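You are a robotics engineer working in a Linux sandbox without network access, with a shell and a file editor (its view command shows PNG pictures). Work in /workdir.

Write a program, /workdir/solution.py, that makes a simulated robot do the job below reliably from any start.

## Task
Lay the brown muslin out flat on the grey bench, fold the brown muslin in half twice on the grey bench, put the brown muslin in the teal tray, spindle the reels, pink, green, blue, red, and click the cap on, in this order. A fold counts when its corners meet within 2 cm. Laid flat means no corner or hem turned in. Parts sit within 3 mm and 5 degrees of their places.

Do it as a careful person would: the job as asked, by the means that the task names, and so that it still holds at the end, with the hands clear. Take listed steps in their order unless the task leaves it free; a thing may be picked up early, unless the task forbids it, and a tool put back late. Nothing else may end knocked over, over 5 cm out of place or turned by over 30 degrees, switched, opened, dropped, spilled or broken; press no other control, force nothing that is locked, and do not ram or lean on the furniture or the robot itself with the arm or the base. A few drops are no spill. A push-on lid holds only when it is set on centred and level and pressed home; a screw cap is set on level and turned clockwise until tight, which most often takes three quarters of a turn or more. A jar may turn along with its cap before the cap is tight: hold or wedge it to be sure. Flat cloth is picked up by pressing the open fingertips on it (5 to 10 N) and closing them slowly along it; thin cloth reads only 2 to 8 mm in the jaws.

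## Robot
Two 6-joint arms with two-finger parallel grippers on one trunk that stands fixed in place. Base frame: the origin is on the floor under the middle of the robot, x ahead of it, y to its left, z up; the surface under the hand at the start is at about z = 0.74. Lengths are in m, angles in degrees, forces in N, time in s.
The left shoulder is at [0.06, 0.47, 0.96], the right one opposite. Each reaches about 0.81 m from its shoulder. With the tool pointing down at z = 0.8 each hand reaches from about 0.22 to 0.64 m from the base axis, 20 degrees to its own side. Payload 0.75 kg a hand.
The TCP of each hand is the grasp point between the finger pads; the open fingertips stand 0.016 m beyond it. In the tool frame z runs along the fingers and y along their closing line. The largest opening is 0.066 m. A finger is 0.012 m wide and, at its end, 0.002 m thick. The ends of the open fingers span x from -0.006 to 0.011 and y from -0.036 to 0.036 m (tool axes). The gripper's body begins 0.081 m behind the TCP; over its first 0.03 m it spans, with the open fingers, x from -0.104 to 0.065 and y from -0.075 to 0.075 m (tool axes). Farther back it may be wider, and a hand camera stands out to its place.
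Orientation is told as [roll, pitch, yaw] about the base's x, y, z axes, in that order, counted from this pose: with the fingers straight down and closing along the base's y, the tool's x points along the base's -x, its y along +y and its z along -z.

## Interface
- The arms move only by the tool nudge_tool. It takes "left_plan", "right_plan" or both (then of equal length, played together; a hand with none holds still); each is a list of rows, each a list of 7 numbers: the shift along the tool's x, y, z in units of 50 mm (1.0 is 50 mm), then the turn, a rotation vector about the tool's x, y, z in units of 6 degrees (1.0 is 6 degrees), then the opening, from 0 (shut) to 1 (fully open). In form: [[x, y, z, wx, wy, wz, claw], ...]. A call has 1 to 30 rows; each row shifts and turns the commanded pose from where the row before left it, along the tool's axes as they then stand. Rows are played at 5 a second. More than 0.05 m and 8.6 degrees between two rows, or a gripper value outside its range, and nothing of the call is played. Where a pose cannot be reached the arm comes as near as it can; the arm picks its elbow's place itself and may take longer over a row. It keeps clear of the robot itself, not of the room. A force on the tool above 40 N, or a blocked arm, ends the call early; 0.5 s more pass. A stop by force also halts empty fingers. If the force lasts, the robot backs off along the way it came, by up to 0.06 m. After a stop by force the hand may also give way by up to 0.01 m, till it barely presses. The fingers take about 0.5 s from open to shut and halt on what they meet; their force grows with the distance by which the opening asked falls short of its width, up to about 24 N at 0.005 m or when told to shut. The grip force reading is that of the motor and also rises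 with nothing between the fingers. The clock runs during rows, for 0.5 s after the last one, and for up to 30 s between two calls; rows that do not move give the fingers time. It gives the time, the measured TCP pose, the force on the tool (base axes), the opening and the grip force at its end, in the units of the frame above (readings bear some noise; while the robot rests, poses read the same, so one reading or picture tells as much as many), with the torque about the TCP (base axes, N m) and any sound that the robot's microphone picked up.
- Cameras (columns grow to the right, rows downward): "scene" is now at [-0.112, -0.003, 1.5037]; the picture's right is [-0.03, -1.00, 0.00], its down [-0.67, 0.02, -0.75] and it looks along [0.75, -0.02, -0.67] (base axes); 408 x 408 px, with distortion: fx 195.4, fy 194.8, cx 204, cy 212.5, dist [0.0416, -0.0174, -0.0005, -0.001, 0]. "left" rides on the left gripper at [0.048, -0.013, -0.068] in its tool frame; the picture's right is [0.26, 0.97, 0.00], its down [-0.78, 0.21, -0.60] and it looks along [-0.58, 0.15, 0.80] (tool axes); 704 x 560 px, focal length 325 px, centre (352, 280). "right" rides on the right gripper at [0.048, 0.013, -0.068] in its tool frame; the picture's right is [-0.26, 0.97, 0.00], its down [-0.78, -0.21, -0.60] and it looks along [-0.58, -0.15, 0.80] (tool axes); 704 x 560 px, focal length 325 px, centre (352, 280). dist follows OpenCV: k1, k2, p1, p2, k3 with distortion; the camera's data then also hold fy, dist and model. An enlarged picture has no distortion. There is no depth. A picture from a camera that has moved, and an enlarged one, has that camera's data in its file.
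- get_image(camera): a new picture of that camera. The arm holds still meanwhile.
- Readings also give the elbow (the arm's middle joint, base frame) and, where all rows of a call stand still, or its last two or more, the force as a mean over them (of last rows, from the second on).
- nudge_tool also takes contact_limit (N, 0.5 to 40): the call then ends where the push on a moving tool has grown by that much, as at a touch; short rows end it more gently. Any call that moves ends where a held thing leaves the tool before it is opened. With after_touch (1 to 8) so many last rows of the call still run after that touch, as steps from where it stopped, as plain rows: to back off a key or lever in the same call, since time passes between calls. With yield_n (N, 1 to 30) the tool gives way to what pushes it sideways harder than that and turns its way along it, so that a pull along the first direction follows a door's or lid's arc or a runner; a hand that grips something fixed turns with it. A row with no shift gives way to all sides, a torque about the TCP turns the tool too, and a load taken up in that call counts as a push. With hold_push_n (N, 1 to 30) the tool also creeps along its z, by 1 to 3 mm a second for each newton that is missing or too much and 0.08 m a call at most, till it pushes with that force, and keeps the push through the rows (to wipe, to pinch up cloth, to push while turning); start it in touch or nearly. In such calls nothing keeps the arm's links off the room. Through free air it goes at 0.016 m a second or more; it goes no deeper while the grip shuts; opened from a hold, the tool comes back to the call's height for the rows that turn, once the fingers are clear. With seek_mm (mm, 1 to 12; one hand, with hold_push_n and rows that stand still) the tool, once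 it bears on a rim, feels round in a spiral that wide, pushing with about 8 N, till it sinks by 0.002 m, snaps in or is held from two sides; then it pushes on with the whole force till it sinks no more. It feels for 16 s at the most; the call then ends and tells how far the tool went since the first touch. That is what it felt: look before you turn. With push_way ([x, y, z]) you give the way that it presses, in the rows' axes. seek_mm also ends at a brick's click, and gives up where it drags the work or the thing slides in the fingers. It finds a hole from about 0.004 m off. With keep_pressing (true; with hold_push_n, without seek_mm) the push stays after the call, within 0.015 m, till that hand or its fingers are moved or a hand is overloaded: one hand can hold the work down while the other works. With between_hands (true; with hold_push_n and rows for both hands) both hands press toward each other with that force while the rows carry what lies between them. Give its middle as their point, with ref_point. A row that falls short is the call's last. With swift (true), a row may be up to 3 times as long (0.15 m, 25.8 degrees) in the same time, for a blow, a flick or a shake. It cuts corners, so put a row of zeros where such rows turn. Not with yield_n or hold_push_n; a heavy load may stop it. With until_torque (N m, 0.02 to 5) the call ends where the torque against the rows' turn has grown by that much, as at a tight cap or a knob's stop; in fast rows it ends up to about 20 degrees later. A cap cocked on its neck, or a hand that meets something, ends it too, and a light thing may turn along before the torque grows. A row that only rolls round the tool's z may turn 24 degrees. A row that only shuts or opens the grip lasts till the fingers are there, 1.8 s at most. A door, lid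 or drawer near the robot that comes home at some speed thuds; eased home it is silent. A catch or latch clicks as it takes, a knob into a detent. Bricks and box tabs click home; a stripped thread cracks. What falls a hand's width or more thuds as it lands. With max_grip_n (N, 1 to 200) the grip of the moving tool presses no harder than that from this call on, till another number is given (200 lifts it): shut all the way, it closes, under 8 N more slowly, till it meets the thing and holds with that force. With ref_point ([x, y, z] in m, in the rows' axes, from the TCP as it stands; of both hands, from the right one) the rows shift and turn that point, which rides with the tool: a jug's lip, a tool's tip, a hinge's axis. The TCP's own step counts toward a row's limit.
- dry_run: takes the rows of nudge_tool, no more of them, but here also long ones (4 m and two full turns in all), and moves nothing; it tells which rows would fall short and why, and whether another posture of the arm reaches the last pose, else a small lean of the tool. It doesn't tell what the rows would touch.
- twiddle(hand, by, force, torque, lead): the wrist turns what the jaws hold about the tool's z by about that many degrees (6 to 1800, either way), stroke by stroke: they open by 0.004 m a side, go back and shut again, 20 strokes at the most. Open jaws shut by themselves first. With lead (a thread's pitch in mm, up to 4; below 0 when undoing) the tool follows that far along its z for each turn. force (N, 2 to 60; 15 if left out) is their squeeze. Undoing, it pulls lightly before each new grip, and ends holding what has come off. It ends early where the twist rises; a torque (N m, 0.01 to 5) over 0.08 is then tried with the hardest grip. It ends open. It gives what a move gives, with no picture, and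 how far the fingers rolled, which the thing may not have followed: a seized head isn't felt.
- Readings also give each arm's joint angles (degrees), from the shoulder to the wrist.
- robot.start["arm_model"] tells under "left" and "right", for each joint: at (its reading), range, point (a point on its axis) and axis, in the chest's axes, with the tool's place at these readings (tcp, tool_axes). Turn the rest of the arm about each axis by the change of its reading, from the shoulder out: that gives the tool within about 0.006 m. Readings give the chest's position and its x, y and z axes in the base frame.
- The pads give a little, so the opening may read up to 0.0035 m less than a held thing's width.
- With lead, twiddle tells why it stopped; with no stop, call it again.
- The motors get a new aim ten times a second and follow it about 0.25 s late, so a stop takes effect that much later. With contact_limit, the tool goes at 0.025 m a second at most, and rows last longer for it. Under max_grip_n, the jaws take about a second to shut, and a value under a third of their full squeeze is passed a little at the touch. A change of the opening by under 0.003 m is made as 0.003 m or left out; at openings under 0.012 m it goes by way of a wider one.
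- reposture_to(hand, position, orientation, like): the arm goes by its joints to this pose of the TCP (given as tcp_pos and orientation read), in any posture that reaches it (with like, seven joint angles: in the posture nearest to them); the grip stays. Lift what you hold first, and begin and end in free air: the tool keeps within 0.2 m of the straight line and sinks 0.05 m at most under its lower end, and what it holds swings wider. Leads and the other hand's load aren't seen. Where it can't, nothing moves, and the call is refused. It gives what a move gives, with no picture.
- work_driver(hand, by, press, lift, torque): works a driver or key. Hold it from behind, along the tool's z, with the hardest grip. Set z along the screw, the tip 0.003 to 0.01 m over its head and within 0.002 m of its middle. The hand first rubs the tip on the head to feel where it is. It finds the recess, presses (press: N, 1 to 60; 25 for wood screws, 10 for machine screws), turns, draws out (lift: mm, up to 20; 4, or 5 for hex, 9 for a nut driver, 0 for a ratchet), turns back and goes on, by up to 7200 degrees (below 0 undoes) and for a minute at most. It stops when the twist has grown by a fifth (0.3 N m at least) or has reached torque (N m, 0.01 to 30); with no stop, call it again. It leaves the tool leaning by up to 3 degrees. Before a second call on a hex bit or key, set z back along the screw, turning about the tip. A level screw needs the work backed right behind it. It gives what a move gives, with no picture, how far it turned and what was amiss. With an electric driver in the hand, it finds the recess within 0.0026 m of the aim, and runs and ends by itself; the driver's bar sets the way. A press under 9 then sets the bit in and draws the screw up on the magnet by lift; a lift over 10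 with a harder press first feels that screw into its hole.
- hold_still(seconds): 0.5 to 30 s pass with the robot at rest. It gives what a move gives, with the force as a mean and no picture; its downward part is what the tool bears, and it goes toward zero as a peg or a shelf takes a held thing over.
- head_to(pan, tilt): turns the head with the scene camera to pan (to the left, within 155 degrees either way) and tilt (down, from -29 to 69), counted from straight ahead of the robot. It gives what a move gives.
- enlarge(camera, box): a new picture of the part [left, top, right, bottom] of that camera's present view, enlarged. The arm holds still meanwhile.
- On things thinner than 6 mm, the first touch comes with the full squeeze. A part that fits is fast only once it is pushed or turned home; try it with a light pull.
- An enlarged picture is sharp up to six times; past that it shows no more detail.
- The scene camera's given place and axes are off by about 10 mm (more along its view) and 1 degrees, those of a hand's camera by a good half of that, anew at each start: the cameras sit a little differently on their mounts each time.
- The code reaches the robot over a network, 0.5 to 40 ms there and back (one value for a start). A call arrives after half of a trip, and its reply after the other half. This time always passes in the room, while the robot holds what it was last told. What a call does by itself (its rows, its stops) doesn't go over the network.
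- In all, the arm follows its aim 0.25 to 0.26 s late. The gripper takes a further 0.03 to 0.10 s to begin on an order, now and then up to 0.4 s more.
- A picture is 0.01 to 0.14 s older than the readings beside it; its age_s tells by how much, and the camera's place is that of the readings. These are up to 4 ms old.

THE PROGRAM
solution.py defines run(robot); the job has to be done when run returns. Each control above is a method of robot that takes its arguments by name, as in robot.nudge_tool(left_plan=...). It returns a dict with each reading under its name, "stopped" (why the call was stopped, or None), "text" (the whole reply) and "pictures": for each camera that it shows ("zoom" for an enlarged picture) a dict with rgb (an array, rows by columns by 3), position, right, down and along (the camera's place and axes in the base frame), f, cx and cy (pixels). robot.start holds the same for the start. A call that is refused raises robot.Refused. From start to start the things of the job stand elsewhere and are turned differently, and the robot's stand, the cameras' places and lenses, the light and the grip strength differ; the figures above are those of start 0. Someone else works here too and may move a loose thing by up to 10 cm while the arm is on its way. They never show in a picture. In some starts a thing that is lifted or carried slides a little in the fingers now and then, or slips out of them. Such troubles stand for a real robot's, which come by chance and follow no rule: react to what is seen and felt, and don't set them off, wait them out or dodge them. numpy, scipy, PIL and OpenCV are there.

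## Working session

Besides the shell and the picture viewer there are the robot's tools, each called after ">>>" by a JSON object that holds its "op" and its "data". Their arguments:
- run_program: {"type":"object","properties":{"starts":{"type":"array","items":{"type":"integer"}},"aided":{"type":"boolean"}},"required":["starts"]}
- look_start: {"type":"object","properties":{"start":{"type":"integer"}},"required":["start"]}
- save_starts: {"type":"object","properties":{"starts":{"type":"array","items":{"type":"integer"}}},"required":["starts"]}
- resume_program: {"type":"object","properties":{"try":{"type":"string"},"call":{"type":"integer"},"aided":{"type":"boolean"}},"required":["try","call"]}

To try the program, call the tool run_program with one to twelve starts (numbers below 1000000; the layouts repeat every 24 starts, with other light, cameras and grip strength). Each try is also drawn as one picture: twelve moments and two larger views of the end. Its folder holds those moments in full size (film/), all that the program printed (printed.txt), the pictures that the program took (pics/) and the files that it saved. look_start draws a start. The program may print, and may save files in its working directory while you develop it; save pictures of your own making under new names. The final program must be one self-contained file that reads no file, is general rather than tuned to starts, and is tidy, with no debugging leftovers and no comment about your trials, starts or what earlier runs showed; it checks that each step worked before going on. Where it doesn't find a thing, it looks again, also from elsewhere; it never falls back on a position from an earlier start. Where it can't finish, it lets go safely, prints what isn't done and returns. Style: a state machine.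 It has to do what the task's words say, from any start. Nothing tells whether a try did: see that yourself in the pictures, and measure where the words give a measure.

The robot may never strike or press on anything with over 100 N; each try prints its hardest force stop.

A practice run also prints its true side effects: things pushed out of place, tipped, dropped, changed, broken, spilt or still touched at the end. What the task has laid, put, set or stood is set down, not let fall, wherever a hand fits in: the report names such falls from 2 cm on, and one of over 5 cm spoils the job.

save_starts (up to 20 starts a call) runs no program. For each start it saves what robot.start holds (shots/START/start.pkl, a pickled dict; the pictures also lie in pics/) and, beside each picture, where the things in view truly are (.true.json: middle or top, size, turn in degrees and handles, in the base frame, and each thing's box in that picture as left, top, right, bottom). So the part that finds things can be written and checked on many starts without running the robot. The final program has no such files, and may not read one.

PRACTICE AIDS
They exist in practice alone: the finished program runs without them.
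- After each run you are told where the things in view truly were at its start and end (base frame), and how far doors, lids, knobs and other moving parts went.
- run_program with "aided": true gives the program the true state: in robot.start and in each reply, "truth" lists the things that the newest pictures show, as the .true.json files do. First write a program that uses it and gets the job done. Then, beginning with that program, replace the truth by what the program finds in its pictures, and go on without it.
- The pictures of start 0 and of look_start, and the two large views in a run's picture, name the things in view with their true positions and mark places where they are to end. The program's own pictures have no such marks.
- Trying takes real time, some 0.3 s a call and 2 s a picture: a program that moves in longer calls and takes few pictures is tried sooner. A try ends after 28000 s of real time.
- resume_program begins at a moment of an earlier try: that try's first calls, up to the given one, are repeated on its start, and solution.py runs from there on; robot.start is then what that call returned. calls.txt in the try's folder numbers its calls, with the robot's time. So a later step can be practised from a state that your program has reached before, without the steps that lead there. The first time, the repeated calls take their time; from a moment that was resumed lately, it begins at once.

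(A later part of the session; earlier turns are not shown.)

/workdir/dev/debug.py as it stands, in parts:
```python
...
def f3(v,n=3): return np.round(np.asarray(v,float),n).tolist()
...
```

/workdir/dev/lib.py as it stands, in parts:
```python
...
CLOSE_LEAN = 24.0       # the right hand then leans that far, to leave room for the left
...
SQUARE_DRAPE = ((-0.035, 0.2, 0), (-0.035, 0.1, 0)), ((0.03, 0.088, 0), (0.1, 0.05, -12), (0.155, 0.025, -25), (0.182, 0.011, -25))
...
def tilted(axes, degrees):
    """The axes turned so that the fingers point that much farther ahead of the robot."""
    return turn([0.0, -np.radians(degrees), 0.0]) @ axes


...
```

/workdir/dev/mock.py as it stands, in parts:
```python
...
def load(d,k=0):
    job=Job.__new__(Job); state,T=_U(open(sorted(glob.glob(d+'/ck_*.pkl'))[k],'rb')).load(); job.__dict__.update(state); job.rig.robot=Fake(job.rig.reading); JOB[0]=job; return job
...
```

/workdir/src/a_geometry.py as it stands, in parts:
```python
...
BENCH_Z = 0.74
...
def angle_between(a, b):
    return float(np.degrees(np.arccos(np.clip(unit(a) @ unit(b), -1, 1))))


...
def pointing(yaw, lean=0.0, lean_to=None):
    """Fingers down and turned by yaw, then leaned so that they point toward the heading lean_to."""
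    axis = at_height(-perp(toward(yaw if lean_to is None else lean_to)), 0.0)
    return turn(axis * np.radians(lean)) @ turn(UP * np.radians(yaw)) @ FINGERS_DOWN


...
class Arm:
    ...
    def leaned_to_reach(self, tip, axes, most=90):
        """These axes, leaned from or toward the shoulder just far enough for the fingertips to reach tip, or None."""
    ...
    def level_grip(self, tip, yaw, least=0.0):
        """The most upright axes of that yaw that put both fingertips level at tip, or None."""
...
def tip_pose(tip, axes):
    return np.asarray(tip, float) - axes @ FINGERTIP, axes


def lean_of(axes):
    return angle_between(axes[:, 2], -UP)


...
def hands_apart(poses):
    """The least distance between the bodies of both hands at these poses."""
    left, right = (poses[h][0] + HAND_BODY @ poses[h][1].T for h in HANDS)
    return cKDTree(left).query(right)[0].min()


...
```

```bash
cd /workdir; cat src/b_rig.py src/e_handling.py; cat dev/debug.py dev/run0.py; cat src/z_run.py
```

```text
# ---------------------------------------------------------------- moving and looking

class Rig:
    """The robot, spoken to in true base-frame poses."""

    def __init__(self, robot):
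        self.robot = robot
        self.reading = dict(robot.start)
        self.arms = {h: Arm(h, robot.start) for h in HANDS}
        self.aim = {h: read_pose(self.reading, h) for h in HANDS}
        self.lead = {h: np.zeros(6) for h in HANDS}
        self.jaws = {h: self.opening(h) for h in HANDS}
        self.scene_error = np.zeros(6)
        self.scene = None
        self.grey = {}

    def call(self, control, **arguments):
        try:
            reply = getattr(self.robot, control)(**arguments)
        except self.robot.Refused as refusal:
            self.aim = {h: read_pose(self.reading, h) for h in HANDS}
            raise Trouble(f"{control} was refused: {refusal}") from refusal
        self.reading.update(reply)
        return reply

    def pose(self, hand):
        return self.arms[hand].true_pose(*read_pose(self.reading, hand))

    def tip(self, hand):
        place, axes = self.pose(hand)
        return place + axes @ FINGERTIP

    def opening(self, hand):
        return self.reading[hand + "_opening"]

    def force(self, hand):
        return np.array(self.reading[hand + "_contact_force"], float)

    def aimed_pose(self, hand):
        return self.arms[hand].true_pose(*self.aim[hand])

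    def rows_along(self, hand, path):
        """Rows for a path, with every joint's command leading by its dead band in the way that it turns."""
        arm, rows = self.arms[hand], []
        sent = arm.turned(self.aim[hand], self.lead[hand])
        for place, axes, opening in path:
            last, aim = self.aim[hand], arm.pose_to_read(place, axes)
            room = 1 - max(norm(aim[0] - last[0]) / 0.05, norm(rotvec_of(last[1].T @ aim[1])) / 0.15)
            band = arm.dead_band(place)
            swing = np.clip(8 * arm.turns_between(last, aim), -2.5 * room * band, 2.5 * room * band)
            self.aim[hand], self.jaws[hand] = aim, opening
            self.lead[hand] = np.clip(self.lead[hand] + swing, -band, band)
            (place, axes), sent = sent, arm.turned(aim, self.lead[hand])
            rows.append([float(x) for x in (*(axes.T @ (sent[0] - place) / 0.05), *(np.degrees(rotvec_of(axes.T @ sent[1])) / 6),
                                            np.clip(opening / FULL_OPENING, 0, 1))])
        return rows

    def anchor(self, hand):
        """Count the next rows from where the hand has got to, so that what it fell short by is made up for."""
        arm, here = self.arms[hand], read_pose(self.reading, hand)
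        band = arm.dead_band(here[0])
        self.lead[hand] = np.clip(self.lead[hand] + arm.turns_between(here, self.aim[hand]), -band, band)
        self.aim[hand] = here

    def play(self, paths, pressing=False, **options):
        """Play equally long lists of (place, axes, opening); tells why the motion was stopped, if it was."""
        plans = {hand + "_plan": self.rows_along(hand, path) for hand, path in paths.items()}
        stopped = None
        for first in range(0, len(next(iter(plans.values()))), 30):
            stopped = self.call("nudge_tool", **{key: plan[first:first + 30] for key, plan in plans.items()}, **options)["stopped"]
            if stopped:
                break
        if stopped or not pressing:
            for hand in paths:
                self.anchor(hand)
        return stopped

    def follow(self, routes, step=0.035, opening=None, **options):
        """Move each hand through its list of (place, axes) waypoints, the hands in step with each other."""
        routes = {h: [self.aimed_pose(h)] + list(route) for h, route in routes.items()}
        legs = [max(max(norm(r[i + 1][0] - r[i][0]) / step, norm(rotvec_of(r[i][1].T @ r[i + 1][1])) / 0.1, 0.05)
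                    for r in routes.values()) for i in range(len(next(iter(routes.values()))) - 1)]
        count = int(np.ceil(sum(legs)))
        pace = np.r_[0.5, np.ones(count - 1), 0.5] if count > 1 else np.ones(1)
        progress = np.interp(np.cumsum(pace) / pace.sum() * sum(legs), np.r_[0, np.cumsum(legs)], range(len(legs) + 1))
        paths = {}
        for hand, route in routes.items():
            width = (opening or {}).get(hand, self.jaws[hand])
            paths[hand] = []
            for t in progress:
                i = min(int(t), len(legs) - 1)
                (p0, a0), (p1, a1) = route[i], route[i + 1]
                place, axes = p0 + (t - i) * (p1 - p0), a0 @ turn((t - i) * rotvec_of(a0.T @ a1))
                paths[hand].append((place, axes, width))
        return self.play(paths, **options)

    def move(self, goals, within=None, **options):
        """Move each hand straight to its (place, axes)."""
        return self.follow({h: [goal] for h, goal in goals.items()}, **options) or self.correct(goals, within)

    def correct(self, goals, within):
        """Make up for what is left of a motion, until the fingertips are within that distance of their goals."""
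        for _ in range(4 if within else 0):
            off = {h: [(p, a)] for h, (p, a) in goals.items() if norm(self.tip(h) - p - a @ FINGERTIP) > within}
            stopped = self.follow(off) if off else None
            if stopped or not off:
                return stopped
        return None

    def set_jaws(self, openings, rows=1, **options):
        """Open or shut the jaws in so many rows, while the hands stand still."""
        plans = {hand + "_plan": [[0.0] * 6 + [float(np.clip(w / FULL_OPENING, 0, 1))]
                                  for w in np.linspace(self.jaws[hand], width, rows + 1)[1:]]
                 for hand, width in openings.items()}
        self.jaws.update(openings)
        return self.call("nudge_tool", **plans, **options)["stopped"]

    def placed(self, camera, picture):
        """The picture as a View from where its camera truly is."""
        view = View(picture)
        view.grey = self.grey.get(camera)
        if camera == "scene":
            return view.moved(view.place + self.scene_error[:3], turn(self.scene_error[3:]) @ view.axes)
        place, axes = self.pose(camera)
        offset, mount = self.arms[camera].camera_mount()
        return view.moved(place + axes @ offset, axes @ mount)

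    def look(self, hand):
        return self.placed(hand, self.call("get_image", camera=hand)["pictures"][hand])

    def enlarge(self, camera, whole, points, margin=0.0):
        """An enlarged picture of the part of the whole view that holds the points."""
        uv = whole.project(points).reshape(-1, 2)
        pad = margin * whole.focal[0] / float(np.min(whole.depth(points)))
        half = np.clip(np.max((np.ptp(uv, axis=0) / 2 + pad) / whole.size), 1 / 12, 0.5) * whole.size
        middle = np.clip((uv.min(0) + uv.max(0)) / 2, half, whole.size - half)
        box = [float(x) for x in np.r_[middle - half, middle + half]]
        return self.placed(camera, self.call("enlarge", camera=camera, box=box)["pictures"]["zoom"])

    def scene_view(self, points, margin=0.0):
        return self.enlarge("scene", self.scene, points, margin)


# ---------------------------------------------------------------- moves that several steps share

PARKED = {"left": (np.array([0.31, 0.50, 1.04]), pointing(0)), "right": (np.array([0.36, -0.42, 1.02]), pointing(0))}


def reachable_pose(rig, hand, tip, axes):
    """The pose with the fingertips at tip, leaned from these axes as far as the arm needs, its body clear of the bench."""
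    leaned = rig.arms[hand].leaned_to_reach(np.asarray(tip, float), axes)
    if leaned is None:
        raise Trouble(f"the {hand} hand cannot reach {np.round(tip, 2)}")
    place, _ = tip_pose(tip, leaned)
    return place + UP * max(0.008 - clearance(hand, (place, leaned), 0.0, ()), 0.0), leaned


def travel(rig, goals, height, **options):
    """Go up to that height, across, and down to the goals."""
    routes = {}
    for hand, (place, axes) in goals.items():
        here, now = rig.pose(hand)
        routes[hand] = [reachable_pose(rig, hand, at_height(p + a @ FINGERTIP, max(height, (p + a @ FINGERTIP)[2])), a)
                        for p, a in ((here, now), (place, axes))] + [(place, axes)]
    stopped = rig.follow(routes, **options)
    if stopped or any(norm(rig.pose(hand)[0] - place) > 0.025 for hand, (place, _) in goals.items()):
        raise Trouble(f"a hand did not get to its goal ({stopped or 'fell short'})")


def park(rig, hands=HANDS):
    away = [h for h in hands if norm(rig.pose(h)[0] - PARKED[h][0]) > 0.03]
    if away:
        travel(rig, {h: PARKED[h] for h in away}, 0.93, step=0.045)


def withdraw(rig):
    """Open and park both hands, by way of their joints if there is no straight way."""
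    rig.set_jaws({h: np.clip(rig.opening(h) + 0.014, 0.03, FULL_OPENING) for h in HANDS})
    for hand in HANDS:
        try:
            park(rig, [hand])
        except Trouble:
            place, axes = rig.pose(hand)
            rig.move({hand: (at_height(place, max(place[2], 0.98)), axes)})
            rig.call("reposture_to", hand=hand, position=[float(x) for x in PARKED[hand][0]], orientation=[0.0, 0.0, 0.0])
            rig.aim[hand], rig.lead[hand] = read_pose(rig.reading, hand), np.zeros(6)


def pushing_down(rig, hand, force):
    return {"hold_push_n": force, "push_way": [float(x) for x in -rig.pose(hand)[1][2]]}


def slide_tray(rig, tray, goals):
    """Take the tray by its left wall and slide it through the goals (x, y, yaw)."""
    def grip(pose, z):
        outward = perp(toward(pose[2]))
        return tip_pose(at_height(pose[:2] + outward * (TRAY_SIZE / 2 - 0.003), z), pointing(pose[2]))

    low = BENCH_Z + 0.017
    travel(rig, {"left": grip(tray, low + 0.035)}, 0.88, opening={"left": 0.028})
    rig.move({"left": grip(tray, low + 0.03)}, within=0.002)
    stopped = rig.move({"left": grip(tray, low)}, step=0.015)
    rig.set_jaws({"left": 0.0}, rows=2)
    log('  tray gripped', st(rig, 'left'))  #D
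    held = not stopped and 0.002 < rig.opening("left") < 0.009
    if held:
        rig.follow({"left": [grip(goal, low) for goal in goals]}, step=0.018)
        rig.move({"left": grip(goals[-1], low)}, step=0.015)
    rig.set_jaws({"left": 0.022})
    place, axes = rig.pose("left")
    rig.move({"left": (place + 0.06 * UP, axes)})
    park(rig)
    if not held:
        raise Trouble("the fingers missed the tray's wall")
import time, pickle, traceback, os
_LOG=[None]
def log(*a):
    if _LOG[0] is None: _LOG[0]=open('log.txt','a')
    print(*a,file=_LOG[0],flush=True)
def f3(v,n=3): return np.round(np.asarray(v,float),n).tolist()
TRUTH={}
_call=Rig.call
def _logged(self,control,**k):
    r=_call(self,control,**k); self.ncall=getattr(self,'ncall',0)+1
    for t in r.get('truth') or []: TRUTH[t['name']]=t
    if r.get('stopped'): log('   STOP',self.ncall,r['stopped'][:150])
    return r
Rig.call=_logged
def st(rig,h): return f"[{rig.ncall} t{rig.reading['time_s']}] {h} tip{f3(rig.tip(h),4)} lean{angle_between(rig.pose(h)[1][:,2],-UP):.0f} F{f3(rig.force(h),1)} w{rig.opening(h)}"
import glob as _glob, copy as _copy
def checkpoint(job,name):
    rig=job.rig; robot=rig.robot; rig.robot=None; rig.reading.pop('pictures',None)
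    f=open(f'ck_{rig.ncall:04d}_{name}.pkl','wb'); _P(f).dump((dict(job.__dict__),TRUTH)); f.close(); rig.robot=robot
    open('ck.txt','a').write(f"{rig.ncall} {name} {rig.reading['time_s']} {' '.join(map(str,list(rig.reading['left_tcp_pos'])+list(rig.reading['right_tcp_pos'])))}\n")
    log('== checkpoint',rig.ncall,name,rig.reading['time_s'])
class _P(pickle.Pickler):
    def persistent_id(self,o):
        return o.__name__ if isinstance(o,type) and globals().get(o.__name__) is o and o.__module__==Trouble.__module__ else None
    def reducer_override(self,o):
        t=type(o)
        if isinstance(o,Exception): return str,(str(o),)
        if t.__module__==Trouble.__module__ and globals().get(t.__name__) is t and not isinstance(o,(type,tuple)):
            import copyreg; return copyreg._reconstructor,(t,object,None),o.__dict__
        return NotImplemented
class _U(pickle.Unpickler):
    def persistent_load(self,n): return globals()[n]
def restore(job,robot):
    JOB[0]=job
    s=robot.start
    if s['time_s']<1: return None
    key=np.r_[s['time_s']*0.01,s['left_tcp_pos'],s['right_tcp_pos']]; c=[]
    for f in _glob.glob('/workdir/runs/*_start'+os.getcwd().split('start')[-1].split('_')[0]+'*/ck.txt'):
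        for l in open(f):
            w=l.split(); c.append((round(norm(np.array(w[2:],float)*np.r_[0.01,np.ones(6)]-key),4),-int(f.split('/')[-2][:3]),f[:-6]+f'ck_{int(w[0]):04d}_{w[1]}.pkl',w[1]))
    d,_,f,name=min(c); log('restore',f,d)
    state,T=_U(open(f,'rb')).load(); job.__dict__.update(state); TRUTH.update(T); job.rig.robot=robot
    if d>0.003:
        rig=job.rig; rig.reading.update({k:v for k,v in s.items() if k!='pictures'})
        for h in HANDS: rig.aim[h]=read_pose(s,h); rig.jaws[h]=rig.opening(h) if rig.opening(h)>0.012 else 0.0
        rig.lead={h:np.zeros(6) for h in HANDS}; rig.ncall=500
    return name
def save(name,view):
    cv2.imwrite(name+'.png',view.rgb[...,::-1]); pickle.dump((view.__dict__,dict(TRUTH)),open(name+'.pkl','wb'))
def gauge(job,p):
    job=getattr(job,'rig',job)
    B=np.array(TRUTH['small project board']['centre']); p=np.asarray(p,float)
    return (p-B)@turn(UP*np.radians(wrap(job.board[2],180))).T+np.r_[job.board[:2],B[2]]
def tcorners(job): return gauge(job,TRUTH['brown muslin']['own_corners'])
_play=Rig.play
def _checked(self,paths,**k):
    for h,p in paths.items():
        sp=[self.arms[h].spare(a,b) for a,b,_ in p]
        pg=min(platform_gap((a,b)) for a,b,_ in p[::3]+p[-1:])
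        if pg<0.003: log('   PLATFORM',h,f3(pg))
        if min(sp)<-1: log('   REACH',h,f3(min(sp),1),f3(p[int(np.argmin(sp))][0]))
    if len(paths)==2:
        ha=min(hands_apart({'left':l[:2],'right':r[:2]}) for l,r in list(zip(paths['left'],paths['right']))[::-3])
    else:
        h=next(iter(paths)); o=self.pose(OTHER[h]); ha=min(hands_apart({h:l[:2],OTHER[h]:o}) for l in paths[h][::-3])
    if ha<0.02: log('   HANDS',f3(ha))
    return _play(self,paths,**k)
Rig.play=_checked

def snap(rig,sh):
    name=f's{rig.ncall:03d}'; save(name,sh.view)
    m=TRUTH.get('brown muslin')
    log(name,'share',f3(sh.share,2),*[f"({t.corner[0]:.3f},{t.corner[1]:.3f} a{t.angle:.0f} c{t.crooked*1000:.1f} b{t.blunt*1000:.1f})" for t in sh.corners()])
    if m: log('     true',f3(tcorners(rig)),'open',m['lies_open'],'top',m['top_z'])

def peek(rig,tag,pairs=((0,1),(3,2))):
    if not TRUTH: return
    rig.call('get_image',camera='scene'); c=tcorners(rig)
    log('  ',tag,*[f3((c[a]-c[b])*1000,0) for a,b in pairs],'low',*[f3(c[b][:2]) for a,b in pairs],'top',TRUTH['brown muslin']['top_z'])

PAIRS={-1:((0,1),(3,2)),1:((0,2),(1,2),(3,2))}; JOB=[None]
_travel=travel
def travel(rig,goals,height,**k):
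    try: return _travel(rig,goals,height,**k)
    except Trouble:
        log('   TRAVEL',{h:(f3(p),round(yaw_of(a)),round(lean_of(a)),'at',f3(rig.pose(h)[0]),round(yaw_of(rig.pose(h)[1])),rig.reading[h+'_joint angles']) for h,(p,a) in goals.items()},rig.reading.get('text','')[:60]); raise
def run(robot):
    job=Job.__new__(Job)
    if not restore(job,robot): job.__init__(robot)
    t0=job.rig.reading['time_s']
    while job.state!='done' and not STOP(job,job.rig.reading['time_s']-t0):
        try: job.step()
        except Exception: log(traceback.format_exc()); return
        checkpoint(job,job.state)


def run(robot):
    job = Job(robot)
    while job.state != "done":
        job.step()
```

```bash
cd /workdir; cat src/a_geometry.py; cat /tmp/sm2.py
```

```text
"""Lay the muslin flat, fold it twice, put it in the tray, spindle the four reels and click the cap on."""
import contextlib
import copy
import itertools
from collections import namedtuple

import cv2
import numpy as np
from scipy.optimize import least_squares
from scipy.spatial import cKDTree
from scipy.spatial.transform import Rotation

cv2.setNumThreads(1)

# ---------------------------------------------------------------- the robot and the things of the job

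HANDS = ("left", "right")
OTHER = {"left": "right", "right": "left"}
SIDE = {"left": 1.0, "right": -1.0}
UP = np.array([0.0, 0.0, 1.0])
FINGERS_DOWN = np.diag([-1.0, 1.0, -1.0])
FULL_OPENING = 0.066
ELBOW_ROOM = 0.045                              # how far sideways an elbow may swing behind its shoulder
FINGERTIP = np.array([0.0034, 0.0, 0.015])      # middle of the fingers' end, tool frame
FINGERTIP_HALF_WIDTH = 0.005
# Outline edges of the finger on the tool's +y side with the jaws shut: back, tip and inner edge.
FINGER_EDGES = np.array([[[0.00812, 0.00124, 0.0164], [0.01425, 0.01506, -0.0146]],
                         [[0.00800, -0.00005, 0.0153], [-0.00160, -0.00032, 0.0147]],
                         [[-0.00104, -0.00026, 0.0164], [-0.01607, 0.00395, -0.0246]]])
# The gripper's rail, the two housings that stand out from it, and the wrist, as boxes in the tool frame.
HAND_BOXES = (((-0.025, 0.03), (-0.078, 0.078), (-0.11, -0.07)), ((-0.108, -0.03), (-0.03, 0.03), (-0.125, -0.075)),
              ((0.03, 0.066), (-0.026, 0.026), (-0.085, -0.055)), ((-0.03, 0.03), (-0.03, 0.03), (-0.2, -0.11)))
HAND_BODY = np.array([point for box in HAND_BOXES
                      for point in itertools.product(*(np.linspace(a, b, 2 + int((b - a) / 0.015)) for a, b in box))])
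PLATFORM_EDGE = np.array([0.163, 0.882])        # x and z of the upper front edge of the robot's platform

BENCH_Z = 0.74
BOARD_SIZE = np.array([0.30, 0.19])
BOARD_Z = BENCH_Z + 0.009
TRAY_SIZE, TRAY_HEIGHT, TRAY_FLOOR = 0.25, 0.03, 0.005
TRAY_WITHIN_REACH = 0.45, 0.31                  # where it stands while the muslin is laid into it
REEL_RADIUS = {"pink": 0.028, "green": 0.026, "blue": 0.024, "red": 0.022}   # in spindling order
REEL_HEIGHT, REEL_BORE = 0.022, 0.0047
CAP_RADIUS, CAP_HEIGHT, CAP_BORE = 0.011, 0.017, 0.004
SPINDLE_HEIGHT, ROD_RADIUS = 0.112, 0.004
SPINDLE_FOOT_HEIGHT, SPINDLE_FOOT_RADIUS = 0.014, 0.042
CLOTH_SIDE = 0.352


class Trouble(Exception):
    """A step did not work; the state machine decides how to go on."""


# ---------------------------------------------------------------- geometry

def norm(v):
    return float(np.linalg.norm(v))


def unit(v):
    v = np.asarray(v, float)
    return v / np.maximum(np.linalg.norm(v, axis=-1, keepdims=True), 1e-12)


def perp(v):
    """A plane vector turned a quarter turn anticlockwise."""
    v = np.asarray(v, float)
    return np.stack([-v[..., 1], v[..., 0]], -1)


def heading(v):
    return float(np.degrees(np.arctan2(v[1], v[0])))


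def toward(degrees):
    return np.array([np.cos(np.radians(degrees)), np.sin(np.radians(degrees))])


def wrap(degrees, period=360.0):
    return (degrees + period / 2) % period - period / 2


def at_height(xy, z):
    xy = np.asarray(xy, float)[..., :2]
    return np.concatenate([xy, np.broadcast_to(z, xy.shape[:-1])[..., None]], -1)


def turn(rotvec):
    return Rotation.from_rotvec(rotvec).as_matrix()


def rotvec_of(matrix):
    return Rotation.from_matrix(matrix).as_rotvec()


def angle_between(a, b):
    return float(np.degrees(np.arccos(np.clip(unit(a) @ unit(b), -1, 1))))


def turn_onto(a, b):
    """The shortest rotation that takes direction a to direction b."""
    return turn(unit(np.cross(a, b)) * np.radians(angle_between(a, b)))


def pointing(yaw, lean=0.0, lean_to=None):
    """Fingers down and turned by yaw, then leaned so that they point toward the heading lean_to."""
    axis = at_height(-perp(toward(yaw if lean_to is None else lean_to)), 0.0)
    return turn(axis * np.radians(lean)) @ turn(UP * np.radians(yaw)) @ FINGERS_DOWN


def rectangle(centre, size, yaw):
    """The four corners, anticlockwise."""
    u = toward(yaw)
    half = np.array([[1, 1], [-1, 1], [-1, -1], [1, -1]]) * np.asarray(size) / 2
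    return np.asarray(centre)[:2] + half @ np.array([u, perp(u)])


class View:
    """A pinhole picture with the camera's place in the base frame."""

    def __init__(self, picture):
        self.rgb = picture["rgb"]
        self.place = np.array(picture["position"], float)
        u, _, vt = np.linalg.svd(np.array([picture["right"], picture["down"], picture["along"]], float).T)
        self.axes = u @ vt
        self.focal = np.array([picture["f"], picture.get("fy", picture["f"])], float)
        self.centre = np.array([picture["cx"], picture["cy"]], float) - 0.5
        self.size = np.array(self.rgb.shape[1::-1])
        self.grey = None        # the colour of the bench to this camera

    def moved(self, place, axes):
        view = copy.copy(self)
        view.place, view.axes = place, axes
        return view

    def depth(self, points):
        return (np.asarray(points) - self.place) @ self.axes[:, 2]

    def project(self, points):
        local = (np.asarray(points, float) - self.place) @ self.axes
        return local[..., :2] / np.maximum(local[..., 2:], 1e-3) * self.focal + self.centre

    def sees(self, points, margin=2):
        uv = self.project(points)
        return (self.depth(points) > 0.02) & np.all((uv >= margin) & (uv <= self.size - 1 - margin), -1)

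    def ray(self, uv):
        return unit(at_height((np.asarray(uv, float) - self.centre) / self.focal, 1.0) @ self.axes.T)

    def on_plane(self, uv, point, normal):
        ray = self.ray(uv)
        return self.place + ray * ((np.asarray(point) - self.place) @ normal / (ray @ normal))[..., None]

    def on_level(self, uv, z):
        return self.on_plane(uv, UP * z, UP)


def triangulate(views, pixels):
    """The point nearest to the rays through the pixels, and its largest distance from them."""
    across = [np.eye(3) - np.outer(v.ray(uv), v.ray(uv)) for v, uv in zip(views, pixels)]
    point = np.linalg.solve(sum(across), sum(a @ v.place for a, v in zip(across, views)))
    return point, max(norm(a @ (point - v.place)) for a, v in zip(across, views))


class Arm:
    """Reach of one arm, and the difference between its read and its true pose.

    errors holds six joint offsets, the shift and tilt of the arm's base, and the shift and turn
    of the hand camera on its mount."""

    ERROR_SPREAD = np.r_[np.radians([1.2, 0.5, 0.5, 4.0, 2.0, 2.5]), [0.005] * 3, np.radians([0.3] * 2),
                         [0.007] * 3, np.radians([0.6] * 3)]
    JOINT_STIFFNESS = np.array([43.0, 200.0, 170.0, 10.0, 37.0, 10.0])      # N m per radian

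    def __init__(self, hand, start):
        model = start["arm_model"][hand]
        points = np.array(model["point"]) + start["chest position"]
        self.shoulder = points[1]
        self.upper, self.fore = norm(points[3] - points[1]), norm(points[5] - points[3])
        self.hand = norm(np.array(model["tcp"]) + start["chest position"] - points[5])
        upper_lean = angle_between(points[3] - points[1], UP) * np.sign(
            (points[3] - points[1])[:2] @ (points[5] - points[1])[:2])
        self.upper_limit = upper_lean + model["range"][1][1] - model["at"][1]
        place, axes = read_pose(start, hand)
        camera = View(start["pictures"][hand])
        self.mount = axes.T @ (camera.place - place), axes.T @ camera.axes
        self.errors = np.zeros(len(self.ERROR_SPREAD))

    def joints(self, place, axes):
        """Points and axes of the six joints for a pose, and how far it stays inside the arm's limits (degrees)."""
        wrist = place - self.hand * axes[:, 2]
        span = wrist - self.shoulder
        out = at_height(unit(span[:2]), 0.0)
        length = np.clip(norm(span), 0.05, self.upper + self.fore - 1e-6)
        bend = np.arccos(np.clip((self.upper ** 2 + length ** 2 - self.fore ** 2) / (2 * self.upper * length), -1, 1))
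        lean = np.arctan2(norm(span[:2]), span[2]) - bend
        elbow = self.shoulder + self.upper * (np.sin(lean) * out + np.cos(lean) * UP)
        fore, pitch = unit(wrist - elbow), np.cross(UP, out)
        wrist_axis = unit(np.cross(fore, axes[:, 2]))
        wrist_bend = angle_between(fore, axes[:, 2])
        spare = min(np.degrees(bend) - 9, self.upper_limit - np.degrees(lean) - 2, wrist_bend - 10, 122 - wrist_bend,
                    100 - angle_between(pitch, wrist_axis), 168 - angle_between(wrist_axis, axes[:, 1]),
                    np.degrees(lean) + 20, 200 * (ELBOW_ROOM - abs(elbow[1] - self.shoulder[1]) * (lean < 0)))
        return (np.array([self.shoulder, self.shoulder, elbow, wrist, wrist, wrist]),
                np.array([UP, pitch, pitch, fore, wrist_axis, axes[:, 2]]), spare)

    def error_motion(self, points, axes, errors):
        """Rotation and shift from read to true, for one or many postures."""
        rotation, shift = turn([errors[9], errors[10], 0.0]), errors[6:9]
        shift = shift + self.shoulder - rotation @ self.shoulder
        for k in range(6):
            joint, point = turn(axes[..., k, :] * errors[k]), points[..., k, :, None]
            shift = shift + (rotation @ (point - joint @ point))[..., 0]
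            rotation = rotation @ joint
        return rotation, shift

    def true_pose(self, place, axes):
        rotation, shift = self.error_motion(*self.joints(place, axes)[:2], self.errors)
        return rotation @ place + shift, rotation @ axes

    def pose_to_read(self, place, axes):
        read = place, axes
        for _ in range(3):
            rotation, shift = self.error_motion(*self.joints(*read)[:2], self.errors)
            read = rotation.T @ (place - shift), rotation.T @ axes
        return read

    def camera_mount(self, errors=None):
        errors = self.errors if errors is None else errors
        return self.mount[0] + errors[11:14], self.mount[1] @ turn(errors[14:17])

    def spare(self, place, axes):
        return self.joints(*self.pose_to_read(place, axes))[2]

    def pressing_pose(self, place, axes, force):
        """Where to send the soft arm so that it stays at this pose and bears on what it touches with that force."""
        points, ways, _ = self.joints(place, axes)
        return self.turned((place, axes), np.cross(ways, place + axes @ FINGERTIP - points) @ force / self.JOINT_STIFFNESS)

    def dead_band(self, place):
        """How far friction lets each joint trail its command; at the shoulder it grows with the load."""
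        return np.radians([0.12, 0.25 + 1.1 * norm((place - self.shoulder)[:2]), 0.41, 0.23, 0.25, 0.13])

    def turned(self, pose, turns):
        """The pose after small turns of the joints."""
        points, ways, _ = self.joints(*pose)
        return pose[0] + turns @ np.cross(ways, pose[0] - points), turn(turns @ ways) @ pose[1]

    def turns_between(self, pose, other):
        """The turns of the joints that lead from one pose to another nearby."""
        points, ways, _ = self.joints(*pose)
        return np.linalg.lstsq(np.c_[np.cross(ways, pose[0] - points), ways].T,
                               np.r_[other[0] - pose[0], rotvec_of(other[1] @ pose[1].T)], rcond=1e-3)[0]

    def heading_to(self, place):
        return heading(np.asarray(place)[:2] - self.shoulder[:2])

    def reaches(self, tip, axes):
        place = tip - axes @ FINGERTIP
        return self.joints(place, axes)[2] > -8 and self.spare(place, axes) > 0

    def leaned_to_reach(self, tip, axes, most=90):
        """These axes, leaned from or toward the shoulder just far enough for the fingertips to reach tip, or None."""
        pivot = at_height(-perp(toward(self.heading_to(tip))), 0.0)
        sense = 1 if norm((tip - self.shoulder)[:2]) > 0.3 else -1
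        for lean in sense * np.r_[0:most + 1:3, -3:-19:-3]:
            leaned = turn(pivot * np.radians(lean)) @ axes
            if self.reaches(tip, leaned):
                return leaned
        return None

    def level_grip(self, tip, yaw, least=0.0):
        """The most upright axes of that yaw that put both fingertips level at tip, or None."""
        if abs(wrap(yaw - self.heading_to(tip))) <= 125:
            for lean in np.arange(least, 40, 3):
                if all(self.reaches(tip + UP * rise, pointing(yaw, lean)) for rise in (-0.015, 0.02)):
                    return pointing(yaw, lean)
        return None


def tip_pose(tip, axes):
    return np.asarray(tip, float) - axes @ FINGERTIP, axes


def lean_of(axes):
    return angle_between(axes[:, 2], -UP)


def yaw_of(axes):
    return heading(-perp(axes[:2, 1]))


def hand_points(hand, opening):
    """Points on the fingers, and on the body and camera of a hand, in its tool frame."""
    back = np.arange(0.0, 0.09, 0.008)
    fingers = [np.c_[x + slope * back, side * (opening / 2 + 0.002 + thick * back), 0.015 - back]
               for x, slope in ((-0.002, -0.37), (0.003, 0.0), (0.008, 0.2)) for side in (1, -1) for thick in (0.0, 0.45)]
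    body = np.stack(np.meshgrid(np.linspace(-0.104, 0.065, 12), np.linspace(-0.075, 0.075, 11), [-0.081, -0.11, -0.14]), -1)
    lens = np.array([[0.26 * SIDE[hand], 0.97, 0.0], [-0.78, 0.21 * SIDE[hand], -0.6], [-0.58, 0.15 * SIDE[hand], 0.8]])
    cube = np.stack(np.meshgrid([-0.022, 0, 0.022], [-0.022, 0, 0.022], [0.0, -0.03]), -1).reshape(-1, 3) @ lens
    return np.concatenate(fingers), np.r_[body.reshape(-1, 3), cube + [0.048, -0.013 * SIDE[hand], -0.068]]


def clearance(hand, pose, opening, posts):
    """The least distance from a hand to the posts (x, y, radius, top), and from its body to the bench."""
    fingers, body = (pose[0] + points @ pose[1].T for points in hand_points(hand, opening))
    points, least = np.r_[fingers, body], body[:, 2].min() - BENCH_Z
    if len(posts):
        x, y, radius, top = np.array(posts).T[..., None]
        aside, above = np.hypot(points[:, 0] - x, points[:, 1] - y) - radius, points[:, 2] - top
        least = min(least, np.min(np.hypot(np.maximum(aside, 0), np.maximum(above, 0)) + np.minimum(np.maximum(aside, above), 0)))
    return least


def hands_apart(poses):
    """The least distance between the bodies of both hands at these poses."""
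    left, right = (poses[h][0] + HAND_BODY @ poses[h][1].T for h in HANDS)
    return cKDTree(left).query(right)[0].min()


def platform_gap(pose):
    """How far the body of a hand stays from the platform that carries the arms."""
    return ((pose[0] + HAND_BODY @ pose[1].T)[:, ::2] - PLATFORM_EDGE).max(1).min()


def read_pose(reading, hand):
    axes = Rotation.from_euler("xyz", reading[hand + "_orientation"], degrees=True).as_matrix() @ FINGERS_DOWN
    return np.array(reading[hand + "_tcp_pos"], float), axes
exec(open('/workdir/dev/mock.py').read())
def sheet_of(m,f):
    v=view(f); return Sheet(v,Chart((m.front - 0.002, -0.45), (0.95, m.right + 0.75), 0.0015),np.array([m.front+0.1,0.05]),0.004)
R='/workdir/runs/'
for run in ('172_start28','172_start26','172_start27','172_start29','172_start32','172_start47'):
    job=load(R+run,3); m=job.muslin
    L=open(R+run+'/log.txt').read().splitlines(); i=[i for i,l in enumerate(L) if l.startswith('== checkpoint') and ' stow ' in l][0]
    sh=sheet_of(m,R+run+'/'+L[i+1].split()[0]+'.pkl'); c,_,ce,_=sh.corners(); yaw=heading(c.corner-ce.corner)
    print(run,m.front,m.right,f3(c.corner),round(yaw),[sh.straddle_spot(c,yaw,0.066,b) is not None for b in CORNER_BITES])
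    print('   ',[(y,(lambda a:None if a is None else round(lean_of(a)))(m.rig.arms['left'].level_grip(np.array([c.corner[0]+0.025,y,0.74]),-135))) for y in (-0.11,-0.09,-0.07,-0.05,-0.03,0.0)])
```

```bash
cd /workdir; export OMP_NUM_THREADS=1; cat dev/mock.py | head -40; cat > /tmp/sm3.py <<'E'
exec(open('/workdir/dev/mock.py').read())
R='/workdir/runs/'
for run in ('172_start28','172_start26','172_start27','172_start29','172_start32','172_start47','172_start24','172_start45'):
    job=load(R+run,3); m=job.muslin; rig=m.rig
    print(run,f3(m.front),f3(m.right))
    for my in (0.025,0.05,0.075,0.09):
        out=[]
        for part in SQUARE_DRAPE:
            for x,up,tilt in part:
                tip=np.array([m.front+x,my-0.076,BENCH_Z+up]); ax=tilted(pointing(90,CLOSE_LEAN),tilt)
                a=rig.arms['right'].leaned_to_reach(tip,ax)
                tl=np.array([m.front+x,my+0.076,BENCH_Z+up]); al=rig.arms['left'].leaned_to_reach(tl,pointing(90))
                out.append((None if a is None else round(angle_between(a[:,2],ax[:,2])), None if al is None else round(lean_of(al)), None if a is None or al is None else round(1000*hands_apart({'left':tip_pose(tl,al),'right':tip_pose(tip,a)}))))
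        print('  ',my,out)
    print('   ',[(y,(lambda a:None if a is None else round(lean_of(a)))(m.rig.arms['left'].level_grip(np.array([m.front+0.05,y,0.74]),-135))) for y in (-0.11,-0.09,-0.07,-0.05,-0.03,0.0)])
E
python /tmp/sm3.py
```

```text
# kinematic stand-in for smoke tests: python dev/mock.py after a debug build
import os,sys,glob
os.makedirs('/tmp/mock_start0',exist_ok=True); os.chdir('/tmp/mock_start0')
exec(open('/workdir/solution.py').read())
_LOG[0]=sys.stdout
def save(*a): pass
def checkpoint(*a): pass
def snap(*a): pass
def peek(*a): pass
class Fake:
    class Refused(Exception): pass
    def __init__(s,reading): s.r=dict(reading); s.width={'left':0.002,'right':0.002}
    def nudge_tool(s,left_plan=None,right_plan=None,**k):
        for h,plan in (('left',left_plan),('right',right_plan)):
            if plan is None: continue
            p,a=read_pose(s.r,h)
            for row in plan:
                row=np.array(row); assert norm(row[:3])<=1.0001 and norm(row[3:6])*6<=8.6 and 0<=row[6]<=1,row
                p=p+a@row[:3]*0.05; a=a@turn(np.radians(row[3:6]*6)); s.r['time_s']=round(s.r['time_s']+0.2,1)
            s.r[h+'_tcp_pos']=p; s.r[h+'_orientation']=Rotation.from_matrix(a@FINGERS_DOWN.T).as_euler('xyz',degrees=True); s.r[h+'_opening']=max(row[6]*0.066,s.width[h])
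        s.r['stopped']=None; s.r['text']=''; return dict(s.r)
def load(d,k=0):
    job=Job.__new__(Job); state,T=_U(open(sorted(glob.glob(d+'/ck_*.pkl'))[k],'rb')).load(); job.__dict__.update(state); job.rig.robot=Fake(job.rig.reading); JOB[0]=job; return job
def view(f):
    D,T=pickle.load(open(f,'rb')); v=View.__new__(View); v.__dict__=D; return v
172_start28 0.283 -0.105
   0.025 [(0, 0, 37), (0, 0, 37), (0, 0, 37), (0, 0, 34), (0, 0, 35), (2, 0, 40)]
   0.05 [(0, 0, 37), (0, 0, 37), (0, 0, 37), (0, 0, 34), (0, 0, 35), (7, 0, 49)]
   0.075 [(0, 0, 37), (0, 0, 37), (0, 0, 37), (0, 0, 34), (5, 0, 45), (10, 0, 55)]
   0.09 [(0, 0, 37), (0, 0, 37), (0, 0, 37), (0, 0, 34), (7, 0, 50), (15, 0, 65)]
    [(-0.11, None), (-0.09, None), (-0.07, 24), (-0.05, 0), (-0.03, 0), (0.0, 0)]
172_start26 0.233 -0.046
   0.025 [(0, 0, 37), (0, 0, 37), (0, 0, 37), (0, 0, 34), (0, 0, 35), (0, 0, 35)]
   0.05 [(0, 0, 37), (0, 0, 37), (0, 0, 37), (0, 0, 34), (0, 0, 35), (0, 0, 35)]
   0.075 [(0, 0, 37), (0, 0, 37), (0, 0, 37), (0, 0, 34), (0, 0, 35), (0, 0, 35)]
   0.09 [(0, 0, 37), (0, 0, 37), (0, 0, 37), (0, 0, 34), (0, 0, 35), (3, 0, 41)]
    [(-0.11, None), (-0.09, 12), (-0.07, 0), (-0.05, 0), (-0.03, 0), (0.0, 0)]
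172_start27 0.234 -0.054
   0.025 [(0, 0, 37), (0, 0, 37), (0, 0, 37), (0, 0, 34), (0, 0, 35), (0, 0, 35)]
   0.05 [(0, 0, 37), (0, 0, 37), (0, 0, 37), (0, 0, 34), (0, 0, 35), (0, 0, 35)]
   0.075 [(0, 0, 37), (0, 0, 37), (0, 0, 37), (0, 0, 34), (0, 0, 35), (0, 0, 35)]
   0.09 [(0, 0, 37), (0, 0, 37), (0, 0, 37), (0, 0, 34), (0, 0, 35), (3, 0, 41)]
    [(-0.11, None), (-0.09, 12), (-0.07, 0), (-0.05, 0), (-0.03, 0), (0.0, 0)]
172_start29 0.234 -0.051
   0.025 [(0, 0, 37), (0, 0, 37), (0, 0, 37), (0, 0, 34), (0, 0, 35), (0, 0, 35)]
   0.05 [(0, 0, 37), (0, 0, 37), (0, 0, 37), (0, 0, 34), (0, 0, 35), (0, 0, 35)]
   0.075 [(0, 0, 37), (0, 0, 37), (0, 0, 37), (0, 0, 34), (0, 0, 35), (0, 0, 35)]
   0.09 [(0, 0, 37), (0, 0, 37), (0, 0, 37), (0, 0, 34), (0, 0, 35), (3, 0, 41)]
    [(-0.11, None), (-0.09, 15), (-0.07, 0), (-0.05, 0), (-0.03, 0), (0.0, 0)]
172_start32 0.231 -0.051
   0.025 [(0, 0, 37), (0, 0, 37), (0, 0, 37), (0, 0, 34), (0, 0, 35), (0, 0, 35)]
   0.05 [(0, 0, 37), (0, 0, 37), (0, 0, 37), (0, 0, 34), (0, 0, 35), (0, 0, 35)]
   0.075 [(0, 0, 37), (0, 0, 37), (0, 0, 37), (0, 0, 34), (0, 0, 35), (0, 0, 35)]
   0.09 [(0, 0, 37), (0, 0, 37), (0, 0, 37), (0, 0, 34), (0, 0, 35), (3, 0, 41)]
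    [(-0.11, None), (-0.09, 12), (-0.07, 0), (-0.05, 0), (-0.03, 0), (0.0, 0)]
172_start47 0.229 -0.048
   0.025 [(0, 0, 37), (0, 0, 37), (0, 0, 37), (0, 0, 34), (0, 0, 35), (0, 0, 35)]
   0.05 [(0, 0, 37), (0, 0, 37), (0, 0, 37), (0, 0, 34), (0, 0, 35), (0, 0, 35)]
   0.075 [(0, 0, 37), (0, 0, 37), (0, 0, 37), (0, 0, 34), (0, 0, 35), (0, 0, 35)]
   0.09 [(0, 0, 37), (0, 0, 37), (0, 0, 37), (0, 0, 34), (0, 0, 35), (3, 0, 41)]
    [(-0.11, 30), (-0.09, 9), (-0.07, 0), (-0.05, 0), (-0.03, 0), (0.0, 0)]
172_start24 0.279 -0.103
   0.025 [(0, 0, 37), (0, 0, 37), (0, 0, 37), (0, 0, 34), (0, 0, 35), (2, 0, 40)]
   0.05 [(0, 0, 37), (0, 0, 37), (0, 0, 37), (0, 0, 34), (0, 0, 35), (5, 0, 45)]
   0.075 [(0, 0, 37), (0, 0, 37), (0, 0, 37), (0, 0, 34), (2, 0, 41), (10, 0, 55)]
   0.09 [(0, 0, 37), (0, 0, 37), (0, 0, 37), (0, 0, 34), (5, 0, 45), (12, 0, 60)]
    [(-0.11, None), (-0.09, None), (-0.07, 18), (-0.05, 0), (-0.03, 0), (0.0, 0)]
172_start45 0.278 -0.096
   0.025 [(0, 0, 37), (0, 0, 37), (0, 0, 37), (0, 0, 34), (0, 0, 35), (2, 0, 40)]
   0.05 [(0, 0, 37), (0, 0, 37), (0, 0, 37), (0, 0, 34), (0, 0, 35), (5, 0, 45)]
   0.075 [(0, 0, 37), (0, 0, 37), (0, 0, 37), (0, 0, 34), (2, 0, 41), (10, 0, 55)]
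   0.09 [(0, 0, 37), (0, 0, 37), (0, 0, 37), (0, 0, 34), (5, 0, 45), (12, 0, 60)]
    [(-0.11, None), (-0.09, None), (-0.07, 21), (-0.05, 0), (-0.03, 0), (0.0, 0)]
```

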